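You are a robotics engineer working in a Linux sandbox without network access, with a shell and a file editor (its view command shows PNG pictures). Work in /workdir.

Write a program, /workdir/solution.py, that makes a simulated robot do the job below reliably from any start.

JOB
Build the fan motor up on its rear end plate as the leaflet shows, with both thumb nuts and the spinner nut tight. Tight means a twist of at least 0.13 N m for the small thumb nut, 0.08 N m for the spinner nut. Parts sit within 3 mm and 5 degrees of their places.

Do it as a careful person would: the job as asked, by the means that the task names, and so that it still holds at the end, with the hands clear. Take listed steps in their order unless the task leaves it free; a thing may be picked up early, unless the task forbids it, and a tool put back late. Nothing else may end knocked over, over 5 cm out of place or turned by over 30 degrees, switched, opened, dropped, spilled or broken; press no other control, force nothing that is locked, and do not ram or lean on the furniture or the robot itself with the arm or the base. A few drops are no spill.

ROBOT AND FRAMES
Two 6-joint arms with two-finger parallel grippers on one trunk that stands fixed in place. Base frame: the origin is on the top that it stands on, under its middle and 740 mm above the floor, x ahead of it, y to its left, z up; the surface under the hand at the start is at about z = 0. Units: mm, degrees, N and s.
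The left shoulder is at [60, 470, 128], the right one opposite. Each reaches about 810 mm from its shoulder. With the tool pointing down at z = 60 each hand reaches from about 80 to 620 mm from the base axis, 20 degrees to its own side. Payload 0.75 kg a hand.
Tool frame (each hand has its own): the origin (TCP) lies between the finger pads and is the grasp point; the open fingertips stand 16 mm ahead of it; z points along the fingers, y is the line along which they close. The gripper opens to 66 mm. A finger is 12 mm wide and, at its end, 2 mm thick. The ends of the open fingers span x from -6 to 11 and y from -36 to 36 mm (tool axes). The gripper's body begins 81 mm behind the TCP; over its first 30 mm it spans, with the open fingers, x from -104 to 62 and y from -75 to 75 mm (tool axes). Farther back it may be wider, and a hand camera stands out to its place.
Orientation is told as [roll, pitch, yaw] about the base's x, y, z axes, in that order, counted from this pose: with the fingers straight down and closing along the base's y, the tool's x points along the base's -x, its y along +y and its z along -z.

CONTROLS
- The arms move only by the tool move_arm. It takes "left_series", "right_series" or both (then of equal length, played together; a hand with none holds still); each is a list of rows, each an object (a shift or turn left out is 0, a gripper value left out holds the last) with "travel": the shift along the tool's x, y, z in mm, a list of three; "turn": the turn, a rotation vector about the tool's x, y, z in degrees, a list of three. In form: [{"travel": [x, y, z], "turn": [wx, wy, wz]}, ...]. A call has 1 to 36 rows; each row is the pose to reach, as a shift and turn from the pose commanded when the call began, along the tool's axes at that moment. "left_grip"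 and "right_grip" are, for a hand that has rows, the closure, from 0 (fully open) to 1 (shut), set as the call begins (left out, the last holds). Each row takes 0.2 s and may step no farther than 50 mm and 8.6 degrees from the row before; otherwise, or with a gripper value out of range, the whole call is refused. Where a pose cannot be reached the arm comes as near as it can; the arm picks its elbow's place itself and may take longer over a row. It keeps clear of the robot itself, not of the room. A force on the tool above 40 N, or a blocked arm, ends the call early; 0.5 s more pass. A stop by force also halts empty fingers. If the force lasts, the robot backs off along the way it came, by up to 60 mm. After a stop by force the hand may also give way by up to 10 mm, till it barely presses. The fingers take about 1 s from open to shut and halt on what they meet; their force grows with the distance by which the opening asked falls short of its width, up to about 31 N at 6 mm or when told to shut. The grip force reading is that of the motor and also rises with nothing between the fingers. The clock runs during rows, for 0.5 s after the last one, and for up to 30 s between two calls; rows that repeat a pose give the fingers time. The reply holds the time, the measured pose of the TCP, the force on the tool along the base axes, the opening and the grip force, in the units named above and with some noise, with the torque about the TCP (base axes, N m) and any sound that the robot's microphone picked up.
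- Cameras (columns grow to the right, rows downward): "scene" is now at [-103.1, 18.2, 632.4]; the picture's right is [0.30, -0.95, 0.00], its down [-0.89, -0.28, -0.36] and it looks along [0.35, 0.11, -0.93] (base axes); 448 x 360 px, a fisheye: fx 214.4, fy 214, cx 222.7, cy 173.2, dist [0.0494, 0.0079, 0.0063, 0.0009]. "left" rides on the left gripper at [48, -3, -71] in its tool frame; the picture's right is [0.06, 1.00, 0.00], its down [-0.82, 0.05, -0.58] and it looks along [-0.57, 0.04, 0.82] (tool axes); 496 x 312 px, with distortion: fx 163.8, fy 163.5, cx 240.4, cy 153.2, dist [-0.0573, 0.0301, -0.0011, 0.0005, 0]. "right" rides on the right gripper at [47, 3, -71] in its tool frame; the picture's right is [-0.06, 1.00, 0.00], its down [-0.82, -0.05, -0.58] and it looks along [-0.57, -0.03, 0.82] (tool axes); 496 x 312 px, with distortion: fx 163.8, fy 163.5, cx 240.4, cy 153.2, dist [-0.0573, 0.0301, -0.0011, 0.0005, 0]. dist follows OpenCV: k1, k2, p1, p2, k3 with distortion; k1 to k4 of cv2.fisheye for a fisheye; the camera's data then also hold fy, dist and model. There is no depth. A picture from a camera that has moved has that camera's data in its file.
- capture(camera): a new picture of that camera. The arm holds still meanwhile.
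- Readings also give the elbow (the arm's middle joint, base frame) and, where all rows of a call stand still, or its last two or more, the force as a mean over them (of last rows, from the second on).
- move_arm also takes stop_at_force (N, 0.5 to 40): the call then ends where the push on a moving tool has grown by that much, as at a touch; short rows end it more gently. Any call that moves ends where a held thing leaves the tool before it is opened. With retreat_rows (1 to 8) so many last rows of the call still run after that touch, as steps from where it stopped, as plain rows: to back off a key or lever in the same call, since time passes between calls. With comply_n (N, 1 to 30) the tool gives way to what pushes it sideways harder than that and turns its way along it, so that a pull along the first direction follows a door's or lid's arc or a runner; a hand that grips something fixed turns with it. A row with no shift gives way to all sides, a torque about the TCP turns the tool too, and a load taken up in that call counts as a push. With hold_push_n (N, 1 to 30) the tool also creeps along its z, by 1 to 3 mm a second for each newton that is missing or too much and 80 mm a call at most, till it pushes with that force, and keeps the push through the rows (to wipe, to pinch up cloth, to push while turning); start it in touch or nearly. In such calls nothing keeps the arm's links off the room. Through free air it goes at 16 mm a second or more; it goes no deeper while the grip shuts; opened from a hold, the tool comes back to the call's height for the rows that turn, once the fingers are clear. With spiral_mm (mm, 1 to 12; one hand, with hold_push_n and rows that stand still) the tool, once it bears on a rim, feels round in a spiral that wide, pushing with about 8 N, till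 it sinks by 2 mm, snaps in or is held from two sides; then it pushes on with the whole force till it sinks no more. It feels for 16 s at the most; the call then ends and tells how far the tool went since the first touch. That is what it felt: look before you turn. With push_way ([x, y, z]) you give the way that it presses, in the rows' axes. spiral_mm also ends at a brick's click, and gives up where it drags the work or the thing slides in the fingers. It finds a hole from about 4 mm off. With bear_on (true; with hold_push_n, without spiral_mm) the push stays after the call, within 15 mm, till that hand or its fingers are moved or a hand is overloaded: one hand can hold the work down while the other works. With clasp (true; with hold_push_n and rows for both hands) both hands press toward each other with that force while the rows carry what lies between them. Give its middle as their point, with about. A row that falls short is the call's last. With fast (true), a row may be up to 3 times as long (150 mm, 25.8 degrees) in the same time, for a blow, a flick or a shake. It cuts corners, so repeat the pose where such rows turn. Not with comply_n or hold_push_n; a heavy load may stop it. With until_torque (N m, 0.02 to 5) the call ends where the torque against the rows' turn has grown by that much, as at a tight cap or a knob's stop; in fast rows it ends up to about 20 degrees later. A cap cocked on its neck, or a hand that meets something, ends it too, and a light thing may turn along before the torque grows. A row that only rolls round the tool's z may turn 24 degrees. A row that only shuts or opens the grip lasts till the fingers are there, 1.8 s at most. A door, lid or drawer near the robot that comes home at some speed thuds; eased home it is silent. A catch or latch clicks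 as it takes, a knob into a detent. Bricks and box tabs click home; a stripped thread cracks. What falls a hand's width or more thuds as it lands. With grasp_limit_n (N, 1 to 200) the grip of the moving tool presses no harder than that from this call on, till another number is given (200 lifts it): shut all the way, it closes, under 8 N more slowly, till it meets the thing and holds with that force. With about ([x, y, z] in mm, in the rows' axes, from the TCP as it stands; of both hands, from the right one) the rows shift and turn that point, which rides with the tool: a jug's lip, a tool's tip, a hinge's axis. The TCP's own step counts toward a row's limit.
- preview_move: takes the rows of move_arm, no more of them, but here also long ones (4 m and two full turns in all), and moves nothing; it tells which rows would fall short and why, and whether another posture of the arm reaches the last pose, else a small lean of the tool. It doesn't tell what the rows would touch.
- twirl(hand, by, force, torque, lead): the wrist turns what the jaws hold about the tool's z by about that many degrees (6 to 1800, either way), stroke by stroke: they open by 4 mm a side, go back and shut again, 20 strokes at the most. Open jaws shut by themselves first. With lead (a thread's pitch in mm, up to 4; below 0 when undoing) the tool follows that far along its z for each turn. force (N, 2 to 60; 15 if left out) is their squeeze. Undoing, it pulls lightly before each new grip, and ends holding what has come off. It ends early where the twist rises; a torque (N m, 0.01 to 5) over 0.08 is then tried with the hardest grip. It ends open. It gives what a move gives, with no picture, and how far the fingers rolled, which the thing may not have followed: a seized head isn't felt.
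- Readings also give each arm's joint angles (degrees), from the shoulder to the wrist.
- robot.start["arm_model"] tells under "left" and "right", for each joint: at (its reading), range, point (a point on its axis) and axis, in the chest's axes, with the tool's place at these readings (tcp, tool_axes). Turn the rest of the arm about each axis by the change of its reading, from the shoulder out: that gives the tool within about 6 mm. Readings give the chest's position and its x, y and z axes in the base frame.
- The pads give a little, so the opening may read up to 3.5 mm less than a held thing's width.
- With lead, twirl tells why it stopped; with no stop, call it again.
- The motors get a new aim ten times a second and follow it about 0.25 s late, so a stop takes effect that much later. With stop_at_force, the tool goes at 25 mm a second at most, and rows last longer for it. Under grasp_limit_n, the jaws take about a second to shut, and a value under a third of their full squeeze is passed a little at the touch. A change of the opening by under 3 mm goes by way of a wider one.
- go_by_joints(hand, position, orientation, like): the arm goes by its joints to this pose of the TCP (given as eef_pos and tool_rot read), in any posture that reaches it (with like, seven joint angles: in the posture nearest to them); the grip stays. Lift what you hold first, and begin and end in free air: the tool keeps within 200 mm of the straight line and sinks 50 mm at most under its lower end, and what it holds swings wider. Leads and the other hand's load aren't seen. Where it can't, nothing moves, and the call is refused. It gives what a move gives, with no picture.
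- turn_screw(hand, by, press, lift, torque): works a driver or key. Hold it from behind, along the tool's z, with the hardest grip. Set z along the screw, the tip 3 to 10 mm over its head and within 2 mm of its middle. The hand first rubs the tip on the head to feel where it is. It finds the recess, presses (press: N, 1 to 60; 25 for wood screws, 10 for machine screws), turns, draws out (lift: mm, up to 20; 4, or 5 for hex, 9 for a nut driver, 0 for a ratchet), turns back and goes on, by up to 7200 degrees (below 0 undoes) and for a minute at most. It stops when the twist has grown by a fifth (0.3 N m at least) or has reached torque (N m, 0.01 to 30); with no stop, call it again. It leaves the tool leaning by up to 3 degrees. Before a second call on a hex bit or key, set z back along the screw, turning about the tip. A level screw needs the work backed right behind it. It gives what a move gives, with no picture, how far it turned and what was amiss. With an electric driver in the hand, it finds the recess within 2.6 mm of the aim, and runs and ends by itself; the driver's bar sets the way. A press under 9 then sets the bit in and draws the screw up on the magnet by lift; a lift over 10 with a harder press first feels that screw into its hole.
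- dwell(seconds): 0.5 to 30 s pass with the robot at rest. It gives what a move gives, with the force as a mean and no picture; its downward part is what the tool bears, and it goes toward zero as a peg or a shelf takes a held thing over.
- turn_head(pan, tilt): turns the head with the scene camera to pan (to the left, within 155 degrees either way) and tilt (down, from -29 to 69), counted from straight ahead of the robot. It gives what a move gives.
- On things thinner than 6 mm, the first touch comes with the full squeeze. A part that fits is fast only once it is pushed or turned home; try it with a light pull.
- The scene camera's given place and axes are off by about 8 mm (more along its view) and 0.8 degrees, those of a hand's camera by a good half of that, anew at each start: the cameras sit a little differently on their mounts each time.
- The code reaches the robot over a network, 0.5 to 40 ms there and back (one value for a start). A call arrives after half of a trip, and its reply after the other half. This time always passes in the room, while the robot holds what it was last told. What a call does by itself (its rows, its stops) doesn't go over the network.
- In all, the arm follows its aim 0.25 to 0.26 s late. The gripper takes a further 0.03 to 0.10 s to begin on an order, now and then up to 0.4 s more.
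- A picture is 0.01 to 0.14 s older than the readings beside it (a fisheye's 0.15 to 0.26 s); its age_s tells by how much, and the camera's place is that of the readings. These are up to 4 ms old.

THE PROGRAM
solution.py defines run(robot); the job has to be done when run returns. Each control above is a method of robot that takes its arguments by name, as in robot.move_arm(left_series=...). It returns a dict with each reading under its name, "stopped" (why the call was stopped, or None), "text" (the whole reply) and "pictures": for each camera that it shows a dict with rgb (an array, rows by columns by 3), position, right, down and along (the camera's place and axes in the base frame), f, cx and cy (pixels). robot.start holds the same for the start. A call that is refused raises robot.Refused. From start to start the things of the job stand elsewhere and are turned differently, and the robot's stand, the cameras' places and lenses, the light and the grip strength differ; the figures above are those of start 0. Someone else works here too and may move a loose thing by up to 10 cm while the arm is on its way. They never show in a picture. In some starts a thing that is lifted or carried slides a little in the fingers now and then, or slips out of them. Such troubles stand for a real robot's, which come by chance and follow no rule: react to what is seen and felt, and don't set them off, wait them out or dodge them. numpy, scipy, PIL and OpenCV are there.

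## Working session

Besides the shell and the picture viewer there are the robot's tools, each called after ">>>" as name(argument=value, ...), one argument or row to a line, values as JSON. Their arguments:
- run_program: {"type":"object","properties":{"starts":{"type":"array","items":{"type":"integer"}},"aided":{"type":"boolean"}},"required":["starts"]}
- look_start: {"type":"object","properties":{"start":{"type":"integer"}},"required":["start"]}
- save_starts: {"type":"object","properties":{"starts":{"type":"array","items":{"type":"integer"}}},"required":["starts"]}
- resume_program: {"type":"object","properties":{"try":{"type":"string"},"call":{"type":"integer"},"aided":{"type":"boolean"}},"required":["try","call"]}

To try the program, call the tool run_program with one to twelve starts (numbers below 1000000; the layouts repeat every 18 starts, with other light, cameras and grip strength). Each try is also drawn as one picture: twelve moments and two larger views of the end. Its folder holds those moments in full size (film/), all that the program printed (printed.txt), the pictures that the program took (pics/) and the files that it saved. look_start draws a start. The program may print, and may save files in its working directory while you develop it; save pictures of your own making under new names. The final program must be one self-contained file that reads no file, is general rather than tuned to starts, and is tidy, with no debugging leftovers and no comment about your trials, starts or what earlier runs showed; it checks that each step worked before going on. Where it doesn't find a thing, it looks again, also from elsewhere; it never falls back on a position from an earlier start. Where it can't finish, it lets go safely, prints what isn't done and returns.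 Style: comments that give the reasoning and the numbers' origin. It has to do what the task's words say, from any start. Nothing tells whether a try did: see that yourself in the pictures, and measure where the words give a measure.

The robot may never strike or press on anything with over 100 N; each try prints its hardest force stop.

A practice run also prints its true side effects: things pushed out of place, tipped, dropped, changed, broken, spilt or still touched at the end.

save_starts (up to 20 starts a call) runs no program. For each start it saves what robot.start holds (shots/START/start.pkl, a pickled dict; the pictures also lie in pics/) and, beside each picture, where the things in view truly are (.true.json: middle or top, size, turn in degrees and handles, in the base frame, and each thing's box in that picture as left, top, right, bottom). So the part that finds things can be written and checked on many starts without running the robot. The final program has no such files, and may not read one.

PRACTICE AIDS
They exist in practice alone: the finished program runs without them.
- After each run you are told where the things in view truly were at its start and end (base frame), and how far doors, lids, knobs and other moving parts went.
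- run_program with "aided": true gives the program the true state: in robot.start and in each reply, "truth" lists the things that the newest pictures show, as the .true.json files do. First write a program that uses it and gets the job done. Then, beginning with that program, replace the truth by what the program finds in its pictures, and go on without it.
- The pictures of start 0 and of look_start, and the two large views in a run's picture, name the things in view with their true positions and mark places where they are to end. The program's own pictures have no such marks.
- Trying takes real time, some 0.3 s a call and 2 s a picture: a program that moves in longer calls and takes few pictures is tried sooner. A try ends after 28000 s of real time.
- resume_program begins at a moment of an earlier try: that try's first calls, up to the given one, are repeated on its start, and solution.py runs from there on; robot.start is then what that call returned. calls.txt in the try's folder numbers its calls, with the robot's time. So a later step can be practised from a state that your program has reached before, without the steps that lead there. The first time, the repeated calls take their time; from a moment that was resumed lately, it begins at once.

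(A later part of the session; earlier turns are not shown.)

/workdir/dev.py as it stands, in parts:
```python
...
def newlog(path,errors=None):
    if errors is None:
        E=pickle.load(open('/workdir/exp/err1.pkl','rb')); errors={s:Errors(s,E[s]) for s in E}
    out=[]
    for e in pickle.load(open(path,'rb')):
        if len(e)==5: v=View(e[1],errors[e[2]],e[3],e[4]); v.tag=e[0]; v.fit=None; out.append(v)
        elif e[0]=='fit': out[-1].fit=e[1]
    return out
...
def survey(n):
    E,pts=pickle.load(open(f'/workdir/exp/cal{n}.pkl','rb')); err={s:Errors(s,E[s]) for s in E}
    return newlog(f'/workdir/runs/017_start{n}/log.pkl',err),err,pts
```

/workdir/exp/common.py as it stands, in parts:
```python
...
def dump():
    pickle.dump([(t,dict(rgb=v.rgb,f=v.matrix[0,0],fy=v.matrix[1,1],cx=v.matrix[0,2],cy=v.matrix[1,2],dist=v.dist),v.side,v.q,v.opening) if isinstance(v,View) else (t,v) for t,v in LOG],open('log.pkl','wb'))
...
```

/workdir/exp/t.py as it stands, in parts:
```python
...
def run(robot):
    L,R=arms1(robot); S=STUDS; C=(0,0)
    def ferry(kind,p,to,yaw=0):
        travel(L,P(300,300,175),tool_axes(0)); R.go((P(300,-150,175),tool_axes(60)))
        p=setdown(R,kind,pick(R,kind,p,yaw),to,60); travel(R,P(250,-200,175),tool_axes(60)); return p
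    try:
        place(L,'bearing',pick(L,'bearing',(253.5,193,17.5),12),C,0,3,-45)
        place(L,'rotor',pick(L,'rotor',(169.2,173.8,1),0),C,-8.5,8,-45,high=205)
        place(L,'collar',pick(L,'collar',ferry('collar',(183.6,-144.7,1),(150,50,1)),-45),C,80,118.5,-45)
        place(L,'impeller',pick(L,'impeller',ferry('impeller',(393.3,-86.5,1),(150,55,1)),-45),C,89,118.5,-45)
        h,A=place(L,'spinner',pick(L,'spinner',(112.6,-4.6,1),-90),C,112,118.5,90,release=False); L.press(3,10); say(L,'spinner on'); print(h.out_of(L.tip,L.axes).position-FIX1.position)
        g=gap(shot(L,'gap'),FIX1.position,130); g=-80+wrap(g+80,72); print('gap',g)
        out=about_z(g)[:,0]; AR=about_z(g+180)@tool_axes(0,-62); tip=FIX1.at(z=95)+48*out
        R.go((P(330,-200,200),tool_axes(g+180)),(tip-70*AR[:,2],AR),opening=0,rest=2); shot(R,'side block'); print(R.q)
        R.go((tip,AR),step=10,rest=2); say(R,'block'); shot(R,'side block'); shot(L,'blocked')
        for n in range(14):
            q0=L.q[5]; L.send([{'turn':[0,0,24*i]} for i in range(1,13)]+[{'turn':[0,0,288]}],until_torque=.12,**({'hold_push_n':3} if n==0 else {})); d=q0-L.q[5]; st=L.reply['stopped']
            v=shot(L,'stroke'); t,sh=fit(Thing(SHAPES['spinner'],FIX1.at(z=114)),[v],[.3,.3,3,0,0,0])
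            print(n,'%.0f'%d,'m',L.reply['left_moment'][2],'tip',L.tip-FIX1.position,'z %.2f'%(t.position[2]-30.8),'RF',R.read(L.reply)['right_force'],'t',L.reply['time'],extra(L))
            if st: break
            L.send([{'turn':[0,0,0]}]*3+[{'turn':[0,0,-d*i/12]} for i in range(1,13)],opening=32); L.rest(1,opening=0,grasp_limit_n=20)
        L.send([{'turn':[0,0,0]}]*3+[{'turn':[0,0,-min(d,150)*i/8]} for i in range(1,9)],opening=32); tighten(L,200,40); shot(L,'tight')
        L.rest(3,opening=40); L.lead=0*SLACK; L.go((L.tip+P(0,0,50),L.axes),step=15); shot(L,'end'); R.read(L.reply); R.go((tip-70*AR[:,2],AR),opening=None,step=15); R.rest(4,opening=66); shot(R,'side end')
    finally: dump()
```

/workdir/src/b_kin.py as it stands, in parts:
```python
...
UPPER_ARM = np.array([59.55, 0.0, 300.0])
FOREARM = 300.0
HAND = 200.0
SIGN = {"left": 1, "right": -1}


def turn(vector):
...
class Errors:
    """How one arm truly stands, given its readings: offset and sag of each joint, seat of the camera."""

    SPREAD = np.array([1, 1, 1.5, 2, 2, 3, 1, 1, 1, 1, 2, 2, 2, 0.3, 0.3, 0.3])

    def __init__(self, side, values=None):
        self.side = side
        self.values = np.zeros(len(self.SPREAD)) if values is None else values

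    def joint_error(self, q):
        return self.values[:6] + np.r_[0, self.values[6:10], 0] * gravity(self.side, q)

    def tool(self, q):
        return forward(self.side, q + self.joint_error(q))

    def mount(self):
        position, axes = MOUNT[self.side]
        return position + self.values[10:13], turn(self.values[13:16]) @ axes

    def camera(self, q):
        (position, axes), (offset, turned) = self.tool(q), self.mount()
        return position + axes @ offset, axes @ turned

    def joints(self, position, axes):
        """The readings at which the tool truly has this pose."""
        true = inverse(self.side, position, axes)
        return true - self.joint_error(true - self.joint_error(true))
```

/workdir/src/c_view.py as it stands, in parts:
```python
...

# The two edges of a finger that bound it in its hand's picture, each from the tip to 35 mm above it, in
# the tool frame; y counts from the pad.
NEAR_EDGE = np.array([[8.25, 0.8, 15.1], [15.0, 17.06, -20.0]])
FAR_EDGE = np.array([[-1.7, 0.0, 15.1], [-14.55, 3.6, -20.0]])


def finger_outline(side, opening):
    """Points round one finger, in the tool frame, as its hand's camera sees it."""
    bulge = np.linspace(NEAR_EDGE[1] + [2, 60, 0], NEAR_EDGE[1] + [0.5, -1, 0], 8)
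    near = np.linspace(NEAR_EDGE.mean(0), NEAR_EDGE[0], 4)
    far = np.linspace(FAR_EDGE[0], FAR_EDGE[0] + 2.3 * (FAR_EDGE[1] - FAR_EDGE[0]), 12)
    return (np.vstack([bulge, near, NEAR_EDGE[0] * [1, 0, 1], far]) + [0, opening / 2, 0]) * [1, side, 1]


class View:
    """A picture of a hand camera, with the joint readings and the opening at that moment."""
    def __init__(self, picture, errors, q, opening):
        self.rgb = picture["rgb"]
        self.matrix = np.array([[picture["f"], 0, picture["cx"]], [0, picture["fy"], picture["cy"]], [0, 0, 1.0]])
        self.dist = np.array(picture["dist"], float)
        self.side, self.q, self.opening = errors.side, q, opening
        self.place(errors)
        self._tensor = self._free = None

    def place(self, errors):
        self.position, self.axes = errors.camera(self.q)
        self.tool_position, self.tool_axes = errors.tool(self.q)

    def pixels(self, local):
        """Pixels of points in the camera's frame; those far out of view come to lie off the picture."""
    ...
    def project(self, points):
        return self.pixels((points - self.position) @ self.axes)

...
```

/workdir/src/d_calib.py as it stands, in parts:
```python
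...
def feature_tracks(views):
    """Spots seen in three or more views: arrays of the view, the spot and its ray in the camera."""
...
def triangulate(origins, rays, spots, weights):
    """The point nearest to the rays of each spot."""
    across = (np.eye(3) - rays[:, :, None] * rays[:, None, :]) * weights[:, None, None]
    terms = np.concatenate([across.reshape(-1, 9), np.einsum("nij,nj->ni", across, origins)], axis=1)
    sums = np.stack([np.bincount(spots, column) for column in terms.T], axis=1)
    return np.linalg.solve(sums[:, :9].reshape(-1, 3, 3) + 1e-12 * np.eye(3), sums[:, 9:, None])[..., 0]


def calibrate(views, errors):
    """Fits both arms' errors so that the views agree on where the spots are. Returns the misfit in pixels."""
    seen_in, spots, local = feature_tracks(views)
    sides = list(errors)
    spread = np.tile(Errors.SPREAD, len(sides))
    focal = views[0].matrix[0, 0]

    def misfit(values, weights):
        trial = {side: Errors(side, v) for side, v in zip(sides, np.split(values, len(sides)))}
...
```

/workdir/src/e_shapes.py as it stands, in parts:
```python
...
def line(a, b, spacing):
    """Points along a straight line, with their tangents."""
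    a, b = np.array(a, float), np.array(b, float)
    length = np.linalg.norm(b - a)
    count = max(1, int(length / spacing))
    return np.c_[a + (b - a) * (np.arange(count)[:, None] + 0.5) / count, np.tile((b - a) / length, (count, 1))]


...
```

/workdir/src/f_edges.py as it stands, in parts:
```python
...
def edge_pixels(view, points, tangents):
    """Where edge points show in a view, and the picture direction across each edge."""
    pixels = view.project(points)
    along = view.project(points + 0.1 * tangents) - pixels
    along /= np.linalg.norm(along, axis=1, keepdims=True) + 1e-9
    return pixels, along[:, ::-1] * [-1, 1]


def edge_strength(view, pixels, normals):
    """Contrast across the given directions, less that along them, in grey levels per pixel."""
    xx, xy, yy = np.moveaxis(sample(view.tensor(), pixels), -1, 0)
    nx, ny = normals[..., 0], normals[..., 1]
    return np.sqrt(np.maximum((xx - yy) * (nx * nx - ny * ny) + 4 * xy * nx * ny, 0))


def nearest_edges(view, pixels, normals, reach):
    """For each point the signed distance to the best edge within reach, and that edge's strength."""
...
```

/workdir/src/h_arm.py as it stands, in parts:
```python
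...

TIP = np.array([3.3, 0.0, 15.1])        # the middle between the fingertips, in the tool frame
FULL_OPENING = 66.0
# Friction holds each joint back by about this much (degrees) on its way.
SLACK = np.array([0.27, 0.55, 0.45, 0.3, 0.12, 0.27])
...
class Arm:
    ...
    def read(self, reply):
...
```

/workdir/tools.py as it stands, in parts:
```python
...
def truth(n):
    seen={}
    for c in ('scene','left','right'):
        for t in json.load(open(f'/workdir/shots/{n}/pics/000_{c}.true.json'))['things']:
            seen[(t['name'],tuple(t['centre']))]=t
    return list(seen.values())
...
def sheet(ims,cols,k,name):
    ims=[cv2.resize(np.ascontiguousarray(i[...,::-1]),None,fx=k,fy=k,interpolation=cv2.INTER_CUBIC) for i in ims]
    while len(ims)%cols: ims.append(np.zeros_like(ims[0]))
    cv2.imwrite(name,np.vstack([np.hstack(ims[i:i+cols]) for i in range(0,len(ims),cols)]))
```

View /workdir/v/a.png

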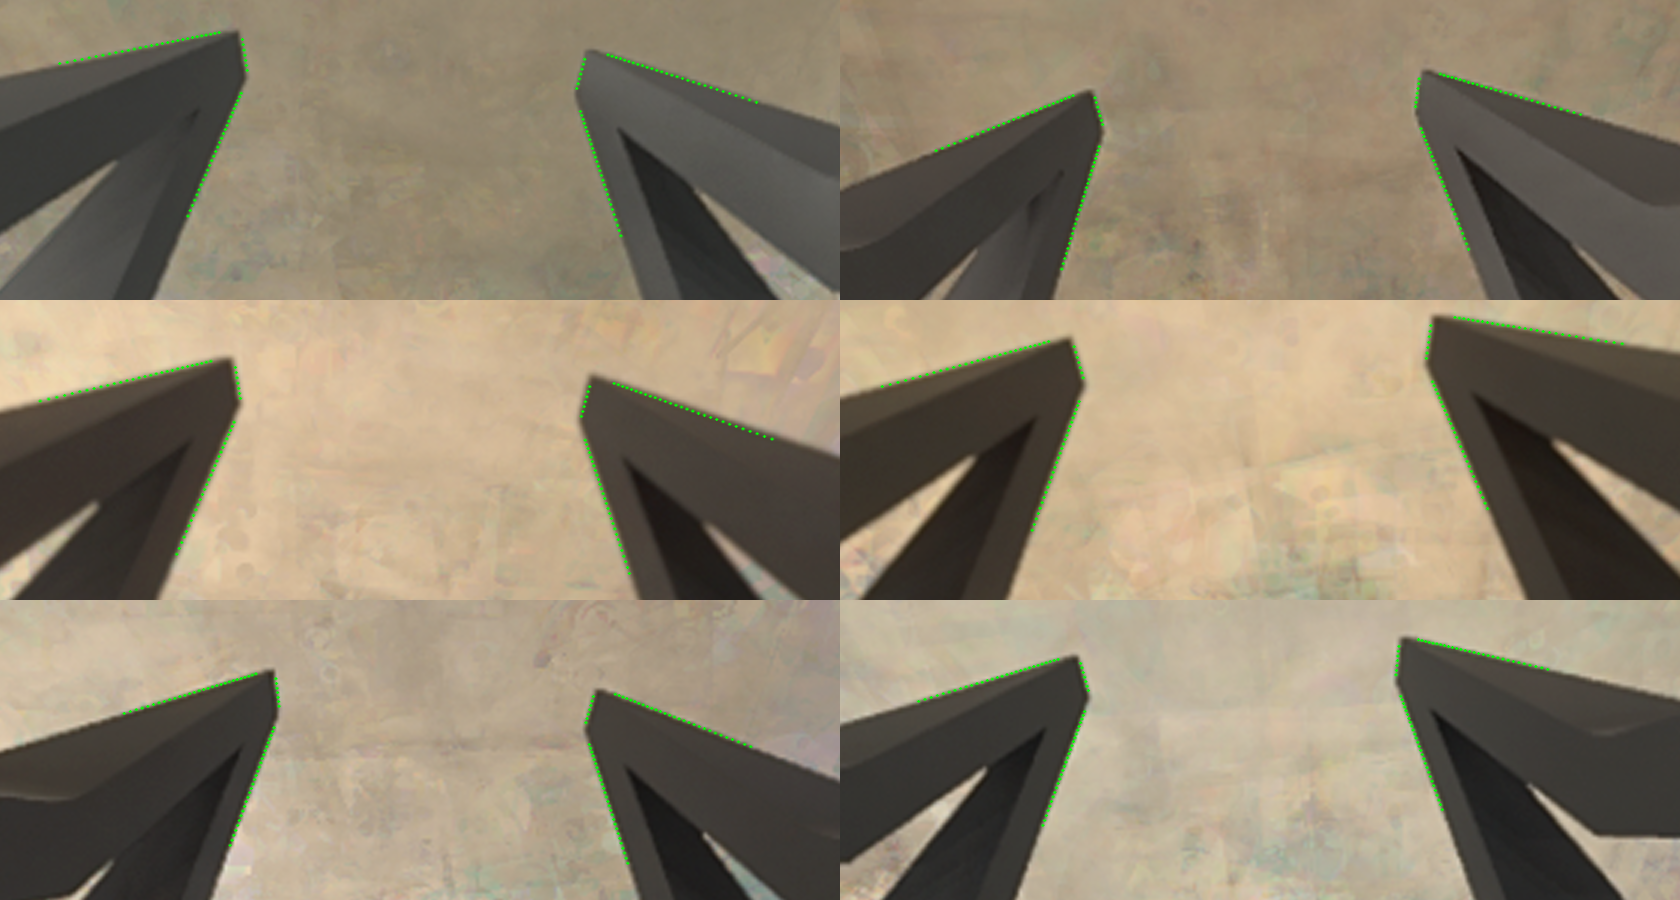

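```bash
cd /workdir && python - <<'E'
import re
def sub(f,a,b):
    s=open(f).read(); assert a in s,(f,a); open(f,'w').write(s.replace(a,b))
sub('src/b_kin.py',"SPREAD = np.array([1, 1, 1.5, 2, 2, 3, 1, 1, 1, 1, 2, 2, 2, 0.3, 0.3, 0.3])","SPREAD = np.array([0.8, 0.6, 0.7, 2.5, 2.5, 2.5, 0.3, 0.6, 0.4, 0.4, 3.5, 3.5, 3.5, 0.3, 0.3, 0.3])")
sub('src/b_kin.py',"FOREARM = 300.0\nHAND = 200.0\n","FOREARM = 300.0\nHAND = 200.0\nTIP = np.array([3.3, 0.45, 16.0])       # the middle between the fingertips, in the tool frame\nFULL_OPENING = 66.0\n")
sub('src/h_arm.py',"TIP = np.array([3.3, 0.0, 15.1])        # the middle between the fingertips, in the tool frame\nFULL_OPENING = 66.0\n","")
sub('src/c_view.py','''# The two edges of a finger that bound it in its hand's picture, each from the tip to 35 mm above it, in
# the tool frame; y counts from the pad.
NEAR_EDGE = np.array([[8.25, 0.8, 15.1], [15.0, 17.06, -20.0]])
FAR_EDGE = np.array([[-1.7, 0.0, 15.1], [-14.55, 3.6, -20.0]])
''','''# The two edges of a finger that bound it in its hand's picture, each from the tip to 35 mm above it,
# counted from the middle of the fingertip's pad.
NEAR_EDGE = np.array([[4.95, 0.8, 0.0], [11.7, 17.06, -35.1]])
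FAR_EDGE = np.array([[-5.0, 0.0, 0.0], [-17.85, 3.6, -35.1]])
''')
sub('src/c_view.py',"+ [0, opening / 2, 0]) * [1, side, 1]","+ [0, opening / 2, 0]) * [1, side, 1] + TIP")
sub('src/c_view.py','''        self.position, self.axes = errors.camera(self.q)
        self.tool_position, self.tool_axes = errors.tool(self.q)
''','''        self.position, self.axes = errors.camera(self.q)
        self.tool_position, self.tool_axes = errors.tool(self.q)
        self._free = None
''')
sub('src/c_view.py',"self._tensor = self._free = None","self._tensor = None")
sub('src/c_view.py','''        self.rgb = picture["rgb"]
''','''        self.picture, self.rgb = picture, picture["rgb"]
''')
s=open('src/d_calib.py').read()
s=s[:s.index('def calibrate(')]+'''def adjust(views, errors, tracks, tolerances, expected, spread):
    """Fits both arms' errors so that the views agree on where the spots are. Returns the well seen spots."""
    seen_in, spots, local = tracks
    focal = views[0].matrix[0, 0]

    def misfit(values, weights):
        trial = {side: Errors(side, v) for side, v in zip(errors, np.split(values, 2))}
        poses = [trial[view.side].camera(view.q) for view in views]
        origins = np.array([p for p, _ in poses])[seen_in]
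        rays = np.einsum("nij,nj->ni", np.array([a for _, a in poses])[seen_in], local)
        points = triangulate(origins, rays, spots, weights)
        ways = points[spots] - origins
        ranges = np.linalg.norm(ways, axis=1)
        return np.cross(rays, ways) / ranges[:, None] * focal, ranges, points

    values = np.concatenate([each.values for each in errors.values()])
    weights = np.ones(len(spots))
    for tolerance in tolerances:
        off, ranges, points = misfit(values, weights)
        trust = 1 / (1 + (off**2).sum(1) / tolerance**2)
        weights = trust * (200 / np.maximum(ranges, 100))**2

        def residuals(v):
            return np.r_[(misfit(v, weights)[0] * np.sqrt(trust)[:, None]).ravel() / tolerance, (v - expected) / spread]
        values = least_squares(residuals, values, x_scale=spread, max_nfev=2).x
    for side, v in zip(errors, np.split(values, 2)):
        errors[side].values = v
    for view in views:
        view.place(errors[view.side])
    off, _, points = misfit(values, weights)
    return points[np.bincount(spots, np.linalg.norm(off, axis=1) > 0.8) == 0]


def finger_shift(views, errors):
    """How far the open fingers show from where they should, in the tool frame."""
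    # In the median of many pictures the fingers stay and the background is gone.
    median = np.uint8(np.median([view.rgb for view in views], axis=0))
    view = View({**views[0].picture, "rgb": median}, errors, views[0].q, FULL_OPENING)
    view.position, view.axes = errors.mount()
    outline = np.vstack([line(a + 0.1 * (b - a), a + 0.85 * (b - a), 1.0)
                         for a, b in (NEAR_EDGE, FAR_EDGE, (FAR_EDGE[0], NEAR_EDGE[0] * [1, 0, 1]))])
    outline[:, 1] += FULL_OPENING / 2
    outline = np.vstack([outline, outline * [1, -1, 1, 1, -1, 1]])
    points, tangents = outline[:, :3] + TIP, outline[:, 3:]
    normals = edge_pixels(view, points, tangents)[1]
    level, deep = np.arange(-2, 2.1, 0.5), np.arange(-8, 8.1, 0.5)
    shifts = np.array([(x, y, z) for x in level for y in level for z in deep])
    shift = shifts[edge_strength(view, view.project(points + shifts[:, None]), normals).sum(1).argmax()]
    for _ in range(4):
        pixels = view.project(points + shift)
        distance, strength = nearest_edges(view, pixels, normals, 1.0)
        slope = ((view.project(points + shift + 0.01 * np.eye(3)[:, None]) - pixels) * normals).sum(2).T / 0.01
        weight = np.sqrt(strength / (1 + (distance / 0.4)**2))
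        shift = shift + np.linalg.lstsq(slope * weight[:, None], distance * weight, rcond=None)[0]
    return shift


def calibrate(views, errors):
    """Finds both arms' errors from views with open fingers. Returns the spots seen, as points in the room."""
    tracks = feature_tracks(views)
    expected, spread = np.zeros((2, len(Errors.SPREAD))), np.tile(Errors.SPREAD, (2, 1))
    adjust(views, errors, tracks, (8, 8, 4, 2, 1, 0.6), expected.ravel(), spread.ravel())
    # The spots tell poorly how high a camera sits on its hand; the fingers in its picture tell it well.
    for row, side in enumerate(errors):
        errors[side].values[10:13] -= finger_shift([view for view in views if view.side == side], errors[side])
        expected[row, 10:13], spread[row, 10:13] = errors[side].values[10:13], 0.05
    return adjust(views, errors, tracks, (2, 1, 0.5, 0.4), expected.ravel(), spread.ravel())
'''
open('src/d_calib.py','w').write(s)
E
cat > t5.py <<'E'
from dev import *
n=int(sys.argv[1])
err={s:Errors(s) for s in SIGN}
V=newlog(f'runs/017_start{n}/log.pkl',err); t=time.time()
pts=calibrate(V,err); low=pts[(abs(pts[:,2])<5)&(pts[:,0]>0)&(pts[:,0]<500)&(abs(pts[:,1])<500)]
print(n,'%.0fs'%(time.time()-t),len(pts),'table',len(low),'%.2f'%np.median(low[:,2]),*[finger_shift([v for v in V if v.side==s],err[s]) for s in err],'\n  ',err['left'].values,'\n  ',err['right'].values)
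pickle.dump(({s:err[s].values for s in err},pts),open(f'exp/cal{n}.pkl','wb'))
E
for n in 0 1 2 4 6 9 10 12 13 14 16 17; do echo $n; done | OMP_NUM_THREADS=1 xargs -P2 -n1 python t5.py
```

```text
0 29s 423 table 21 3.66 [-0.2   0.34 -0.53] [-0.12 -0.3  -0.03] 
   [ 0.09 -0.59 -0.42  0.26  0.8   3.3   0.27  0.01  0.07 -0.2  -4.21  2.16 -0.82 -0.   -0.56 -0.3 ] 
   [-1.32 -0.85  0.44  3.34  1.56 -1.16  0.22 -0.51 -0.19 -0.02  3.89  0.58 -2.05 -0.56 -0.11  0.19]
1 29s 360 table 14 2.38 [-0.03  0.19 -0.04] [-0.   -0.23  0.06] 
   [-0.95  0.03 -0.1   0.5   2.66  3.95  0.08 -0.45  0.06 -0.03 -1.49  1.    6.01 -0.04 -0.54 -0.2 ] 
   [-0.01 -0.38 -0.11  1.98 -1.36  2.49  0.13  0.07 -0.05 -0.18  1.93 -0.64 -2.37  0.02  0.19  0.19]
2 22s 392 table 25 -0.85 [ 0.01  0.05 -0.32] [-0.08  0.07 -0.04] 
   [-0.46  0.2   0.34 -0.54  1.57  2.49 -0.09 -0.28 -0.05 -0.03 -2.78  1.93  4.14 -0.05  0.6  -0.12] 
   [ 0.19 -0.01  0.06  0.86 -0.6   2.41 -0.06 -0.06  0.08 -0.   -7.84  1.33  0.97 -0.21 -0.37 -0.03]
4 22s 335 table 38 1.26 [0.1  0.01 0.03] [-0.03 -0.17 -0.02] 
   [-0.79 -0.11  0.13 -0.05  1.21 -2.12  0.08 -0.25 -0.01  0.05  3.07 -0.64  2.29  0.07  0.11 -0.02] 
   [ 0.52  0.1  -0.03  0.68 -2.    1.56  0.01 -0.37  0.08  0.14  0.47  2.82 -0.25  0.2  -0.08  0.1 ]
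6 26s 322 table 7 0.20 [-0.03  0.06 -0.01] [-0.07  0.03 -0.04] 
   [ 0.72  0.24  0.33 -1.59  0.49  0.77  0.   -0.43 -0.16 -0.13  1.25  1.78 -0.53  0.28  0.27 -0.06] 
   [-1.07 -0.27 -0.53  2.56  1.79 -3.19  0.11  0.52 -0.09  0.1  -2.43 -2.22  1.36 -0.09 -0.16 -0.06]
9 29s 384 table 42 1.38 [-0.14 -0.3   0.08] [0.02 0.32 0.25] 
   [-0.23  0.08 -0.6  -0.16  0.57 -4.22  0.01 -0.01 -0.07  0.11  2.18  1.63 -2.38  0.13 -0.66  0.25] 
   [  1.18   0.     0.17  -2.    -2.59   0.19   0.01  -0.07  -0.24  -0.03   2.2   -0.5  -10.9   -0.08  -0.2   -0.18]
10 27s 362 table 11 0.74 [-0.01 -0.21 -0.  ] [ 0.   -0.06 -0.01] 
   [ 0.3  -0.14 -0.09 -0.64 -0.85  0.32  0.14  0.2  -0.15 -0.18 -3.21  1.45  0.4   0.34 -0.33  0.11] 
   [-0.94 -0.13  0.34  2.42 -0.32  1.34 -0.03 -0.14  0.03 -0.26 -2.25  0.11  0.84  0.34  0.24  0.06]
12 34s 390 table 24 2.03 [ 0.01  0.43 -0.13] [-0.07 -0.02 -0.04] 
   [ 0.12 -0.12 -0.29  1.83 -2.17  1.74  0.07 -0.54  0.27  0.29 -0.84  4.8  -1.4  -0.34  0.04 -0.34] 
   [-0.88 -0.36  0.45  0.33  0.33  2.37  0.09 -0.26 -0.09 -0.07 -5.47 -1.43  3.79 -0.3  -0.06  0.07]
13 30s 340 table 17 1.80 [-0.    0.05 -0.02] [-0.04 -0.09 -0.03] 
   [ 0.27 -0.3   0.55 -2.57  1.15  4.06  0.06 -0.24  0.14  0.15  5.02 -2.83 -4.94  0.01 -0.02 -0.07] 
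   [ 0.65  0.4  -0.71  0.2  -0.37 -0.84 -0.09 -0.37 -0.07  0.11 -3.8   1.14 -2.43  0.47  0.1   0.03]
14 30s 346 table 32 -1.30 [ 0.05 -0.15  0.05] [-0.05  0.35 -0.1 ] 
   [ 1.52  0.56 -0.41 -3.92 -1.03 -1.41 -0.14  0.46  0.02 -0.26  0.28 -4.87 -3.91  0.06  0.16  0.15] 
   [-0.29  0.39  0.11  0.54  0.06  1.72 -0.19 -0.14  0.05  0.01 -2.32  5.13 -0.9  -0.26  0.22 -0.22]
16 32s 450 table 40 -0.49 [-0.03 -0.24  0.15] [0.01 0.53 0.81] 
   [ 0.28  0.31 -0.16 -0.65 -1.58 -0.61 -0.18  0.11 -0.01 -0.1  -0.15 -3.51 -2.4  -0.08 -0.14  0.22] 
   [ 0.3   0.28 -0.4  -0.94 -1.28  3.75 -0.05  0.4  -0.3  -0.02  4.99  3.17 -6.83  0.16 -0.32 -0.34]
17 29s 323 table 24 3.29 [0.13 0.55 0.06] [-0.01 -0.44 -0.05] 
   [ 0.84  0.5  -0.32 -4.47  4.79 -1.38 -0.17 -0.64  0.35  0.2   4.03 -2.24 -3.79  0.23  0.19 -0.33] 
   [-1.09 -1.11 -0.06  5.39  1.4   0.59  0.3  -0.28  0.07  0.06 -1.4   5.53 -7.42  0.41 -0.    0.23]
```

```bash
cd /workdir && cat > ed.py <<'E'
def sub(f,a,b,n=1):
    s=open(f).read(); assert a in s,(f,a); assert n==0 or s.count(a)==n,(f,a,s.count(a)); open(f,'w').write(s.replace(a,b))
E
python - <<'E'
from ed import sub
sub('src/d_calib.py','''        errors[side].values[10:13] -= finger_shift([view for view in views if view.side == side], errors[side])
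        expected[row, 10:13], spread[row, 10:13] = errors[side].values[10:13], 0.05
''','''        errors[side].values[12] -= finger_shift([view for view in views if view.side == side], errors[side])[2]
        expected[row, 12], spread[row, 12] = errors[side].values[12], 0.05
''')
E
cat > src/j_find.py <<'E'


# ------------------------------------------------------------ finding things

CELL = 1.25         # mm for each cell of a map of the table


class Patch:
    """A rectangle of the table, as a grid of cells, and what a set of views shows of it."""

    def __init__(self, views, low, high):
        self.views, self.low = views, np.array(low, float)
        self.size = np.int32(np.ceil((np.array(high) - low) / CELL / 8)) * 8
        self._edges = {}

    def place(self, cells):
        return self.low + np.array(cells) * CELL

    def flattened(self, view, height):
        """The view's picture laid on a level: its cells, their colours, and how finely the view shows each."""
        reach = 1.3 * (view.position[2] - height)
        first, last = (np.int32(np.clip((view.position[:2] + way * reach - self.low) / CELL / 8, 0, self.size // 8)) * 8
                       for way in (-1, 1))
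        if (last - first).min() < 16:
            return None
        xs, ys = (self.low[i] + (np.arange(first[i], last[i], 4) + 1.5) * CELL for i in (0, 1))
        points = np.stack(np.broadcast_arrays(xs[:, None], ys, height), axis=-1)
        pixels = cv2.resize(np.float32(view.project(points)), None, fx=4, fy=4)
        ranges = np.linalg.norm(points - view.position, axis=-1)
        fineness = (view.position[2] - height) * view.matrix[0, 0] / ranges**2 * (ranges < 1.6 * reach / 1.3)
        free = cv2.erode(cv2.remap(view.free(), pixels, None, cv2.INTER_NEAREST), np.ones((5, 5), np.uint8))
        return ((slice(first[0], last[0]), slice(first[1], last[1])),
                cv2.remap(np.float32(view.rgb), pixels, None, cv2.INTER_CUBIC),
                cv2.resize(np.float32(fineness), None, fx=4, fy=4) * (free > 0))

    def edges(self, height):
        """Edges that the views agree on at a level, as complex numbers: their size tells how clear an
        edge is (up to 1), their angle is twice that of its normal."""
        if height not in self._edges:
            total, weights = np.zeros(self.size, np.complex64), np.full(self.size, 0.02, np.float32)
            for cells, rgb, fineness in filter(None, (self.flattened(view, height) for view in self.views)):
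                gx, gy = (cv2.Scharr(rgb, -1, *order, scale=1 / 32) for order in ((0, 1), (1, 0)))
                mean = np.full((1, 3), 1 / 3, np.float32)
                edge = cv2.transform(gx * gx - gy * gy, mean) + 2j * cv2.transform(gx * gy, mean)
                contrast = np.sqrt(abs(edge)) + 1e-3
                total[cells] += edge / (contrast * (contrast + 6 * CELL * fineness)) * fineness**3
                weights[cells] += fineness**3
            self._edges[height] = total / weights
        return self._edges[height]

    def rings(self, height, diameters, count):
        """The places where these concentric circles fit best at a level, with their scores."""
        half = int(max(diameters) / 2 / CELL) + 3
        offsets = (np.arange(-half, half + 1)[:, None] + 1j * np.arange(-half, half + 1)) * CELL
        band = sum(np.exp(-((abs(offsets) - diameter / 2) / 0.8)**2) / diameter**0.5 for diameter in diameters)
        kernel, edges = band / band.sum() * np.exp(2j * np.angle(offsets)), self.edges(height)
        score = sum(cv2.filter2D(np.ascontiguousarray(part(edges)), -1, np.float32(part(kernel)))
                    for part in (np.real, np.imag))
        peaks = np.argwhere((score == cv2.dilate(score, np.ones((9, 9), np.uint8))) & (score > 0.05))
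        peaks = peaks[np.argsort(-score[tuple(peaks.T)])[:count]]
        return [(self.place(peak), score[tuple(peak)]) for peak in peaks]
E
cat >> dev.py <<'E'
KIND={'motor bearing':'bearing','stud sleeve':'sleeve','wound stator':'stator','motor rotor':'rotor','shaft spacer':'spacer','front end plate':'plate','fibre washer':'washer','small thumb nut':'nut','drive collar':'collar','fan impeller':'impeller','spinner nut':'spinner'}
EXTRA={0:[('spinner',197,-98)],4:[('sleeve',341,278)],6:[('nut',159,-141)],9:[('washer',458,283),('washer',421,282)],10:[('sleeve',288,350),('washer',381,343),('washer',347,333)],12:[('bearing',96,210),('bearing',74,162),('sleeve',512,305),('spacer',169,288)],13:[('sleeve',168,-87),('spacer',89,233),('nut',137,34)],17:[('washer',371,300),('nut',109,41)],1:[('spinner',113,-5)]}
def parts(n): return [(KIND[t['name']],*t['centre'][:2]) for t in truth(n) if t['name'] in KIND]+EXTRA.get(n,[])
E
cat > t5.py <<'E'
from dev import *
RINGS={'bearing':(24,(22,12.2)),'sleeve':(16,(11.9,6.4)),'spacer':(13,(13.8,7.8)),'nut':(13,(16.5,6.5)),'collar':(9,(17.8,6.2)),'washer':(20,(14.4,7)),'spinner':(9,(23.4,)),'impeller':(20,(28,7.5)),'stator':(33,(49,34.4)),'plate':(9,(25.4,9.6)),'rotor':(45,(30,)),'fixture':(33,(24,9.3))}
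ims=[]
for n in map(int,sys.argv[1:]):
    V,err,_=survey(n); t=time.time(); p=Patch(V,(-40,-440),(620,600)); T=parts(n); print('start',n)
    for k,(h,d) in RINGS.items():
        r=p.rings(h,d,12); tr=[np.array(x[1:]) for x in T if x[0]==k]
        print('  ',k,len(tr),' '.join(('*' if any(np.linalg.norm(q-x)<14 for x in tr) else '')+'%d'%(100*s) for q,s in r),end=';')
    print(time.time()-t)
    ims.append(np.dstack([np.uint8(np.clip(abs(p.edges(h))*400,0,255))[::-1,::-1] for h in (33,16,9)]))
sheet(ims,2,1.15,'v/a.png')
E
python t5.py 2 9 12 17
```

```text
start 2
   bearing 2 *54 *54 51 44 43 42 41 34 32 32 30 29;   sleeve 3 70 *67 *65 64 61 *59 59 55 52 50 47 46;   spacer 1 70 64 64 64 *60 60 59 59 54 53 53 49;   nut 1 70 *69 68 57 52 50 48 48 46 42 41 39;   collar 1 *74 56 54 51 44 43 42 41 40 40 39 39;   washer 2 *63 55 *53 51 49 46 46 46 45 44 44 44;   spinner 1 67 *63 47 45 44 35 33 33 32 32 32 31;   impeller 1 *70 37 33 32 31 30 28 27 26 25 25 24;   stator 1 *62 22 22 22 21 21 21 21 20 20 20 20;   plate 1 *58 58 43 40 38 38 35 34 32 32 31 31;   rotor 1 *53 41 38 35 34 34 31 29 29 29 29 27;   fixture 0 51 44 43 34 29 28 27 26 26 25 24 24;7.399685621261597
start 9
   bearing 2 *63 *63 52 47 47 43 42 40 40 36 35 33;   sleeve 3 *74 *70 66 *66 66 64 61 56 56 53 52 49;   spacer 1 66 65 *64 63 57 56 53 52 51 51 49 48;   nut 2 70 *66 *63 58 48 48 46 46 42 41 41 39;   collar 0 75 47 45 45 43 39 39 38 36 33 32 32;   washer 2 62 60 60 58 55 54 53 52 *48 47 47 45;   spinner 1 *58 56 55 50 37 36 35 33 33 32 32 32;   impeller 1 *67 42 40 39 38 35 33 31 30 28 27 27;   stator 1 *61 27 26 26 25 23 23 23 23 22 22 21;   plate 1 47 43 42 40 32 32 31 30 30 29 29 29;   rotor 1 *56 38 36 34 32 31 30 29 29 26 26 25;   fixture 0 55 54 50 47 43 41 37 33 30 27 27 26;10.678421020507812
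start 12
   bearing 2 *63 *58 43 42 41 41 39 39 39 37 36 34;   sleeve 3 67 65 65 60 *60 59 *56 56 55 54 54 53;   spacer 1 72 68 61 *60 58 57 55 54 53 50 49 49;   nut 1 76 *67 58 56 48 47 45 43 42 42 41 41;   collar 0 74 52 47 45 44 42 37 37 36 35 35 33;   washer 2 *65 62 62 61 61 *60 59 58 57 54 49 47;   spinner 1 *62 57 48 42 41 37 32 31 31 31 31 31;   impeller 1 *70 37 35 34 34 31 31 30 30 28 28 28;   stator 1 *51 23 23 23 22 22 22 21 21 21 21 20;   plate 1 49 47 *46 45 42 37 34 34 30 30 29 28;   rotor 1 *52 37 36 34 33 30 29 28 26 26 26 25;   fixture 0 56 52 49 39 38 30 26 25 24 24 24 23;8.507246732711792
start 17
   bearing 2 *60 *55 45 45 44 43 41 40 39 38 36 36;   sleeve 4 65 62 61 57 57 57 *56 56 *56 *49 47 46;   spacer 1 66 *60 55 52 51 50 49 42 41 40 39 35;   nut 2 74 58 *52 *50 47 44 43 42 37 36 32 32;   collar 1 *64 49 45 45 40 36 32 31 30 29 27 25;   washer 1 72 69 66 65 59 56 56 55 52 52 42 39;   spinner 1 *69 58 41 40 39 35 33 33 32 32 31 31;   impeller 1 *47 37 34 34 33 32 31 31 31 31 30 28;   stator 1 *46 26 24 24 24 24 23 23 23 23 23 22;   plate 1 49 48 32 32 31 30 27 26 26 25 24 23;   rotor 1 *43 38 34 34 33 32 32 31 31 30 30 30;   fixture 0 59 58 48 47 44 43 39 36 33 32 32 26;9.93137502670288
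```

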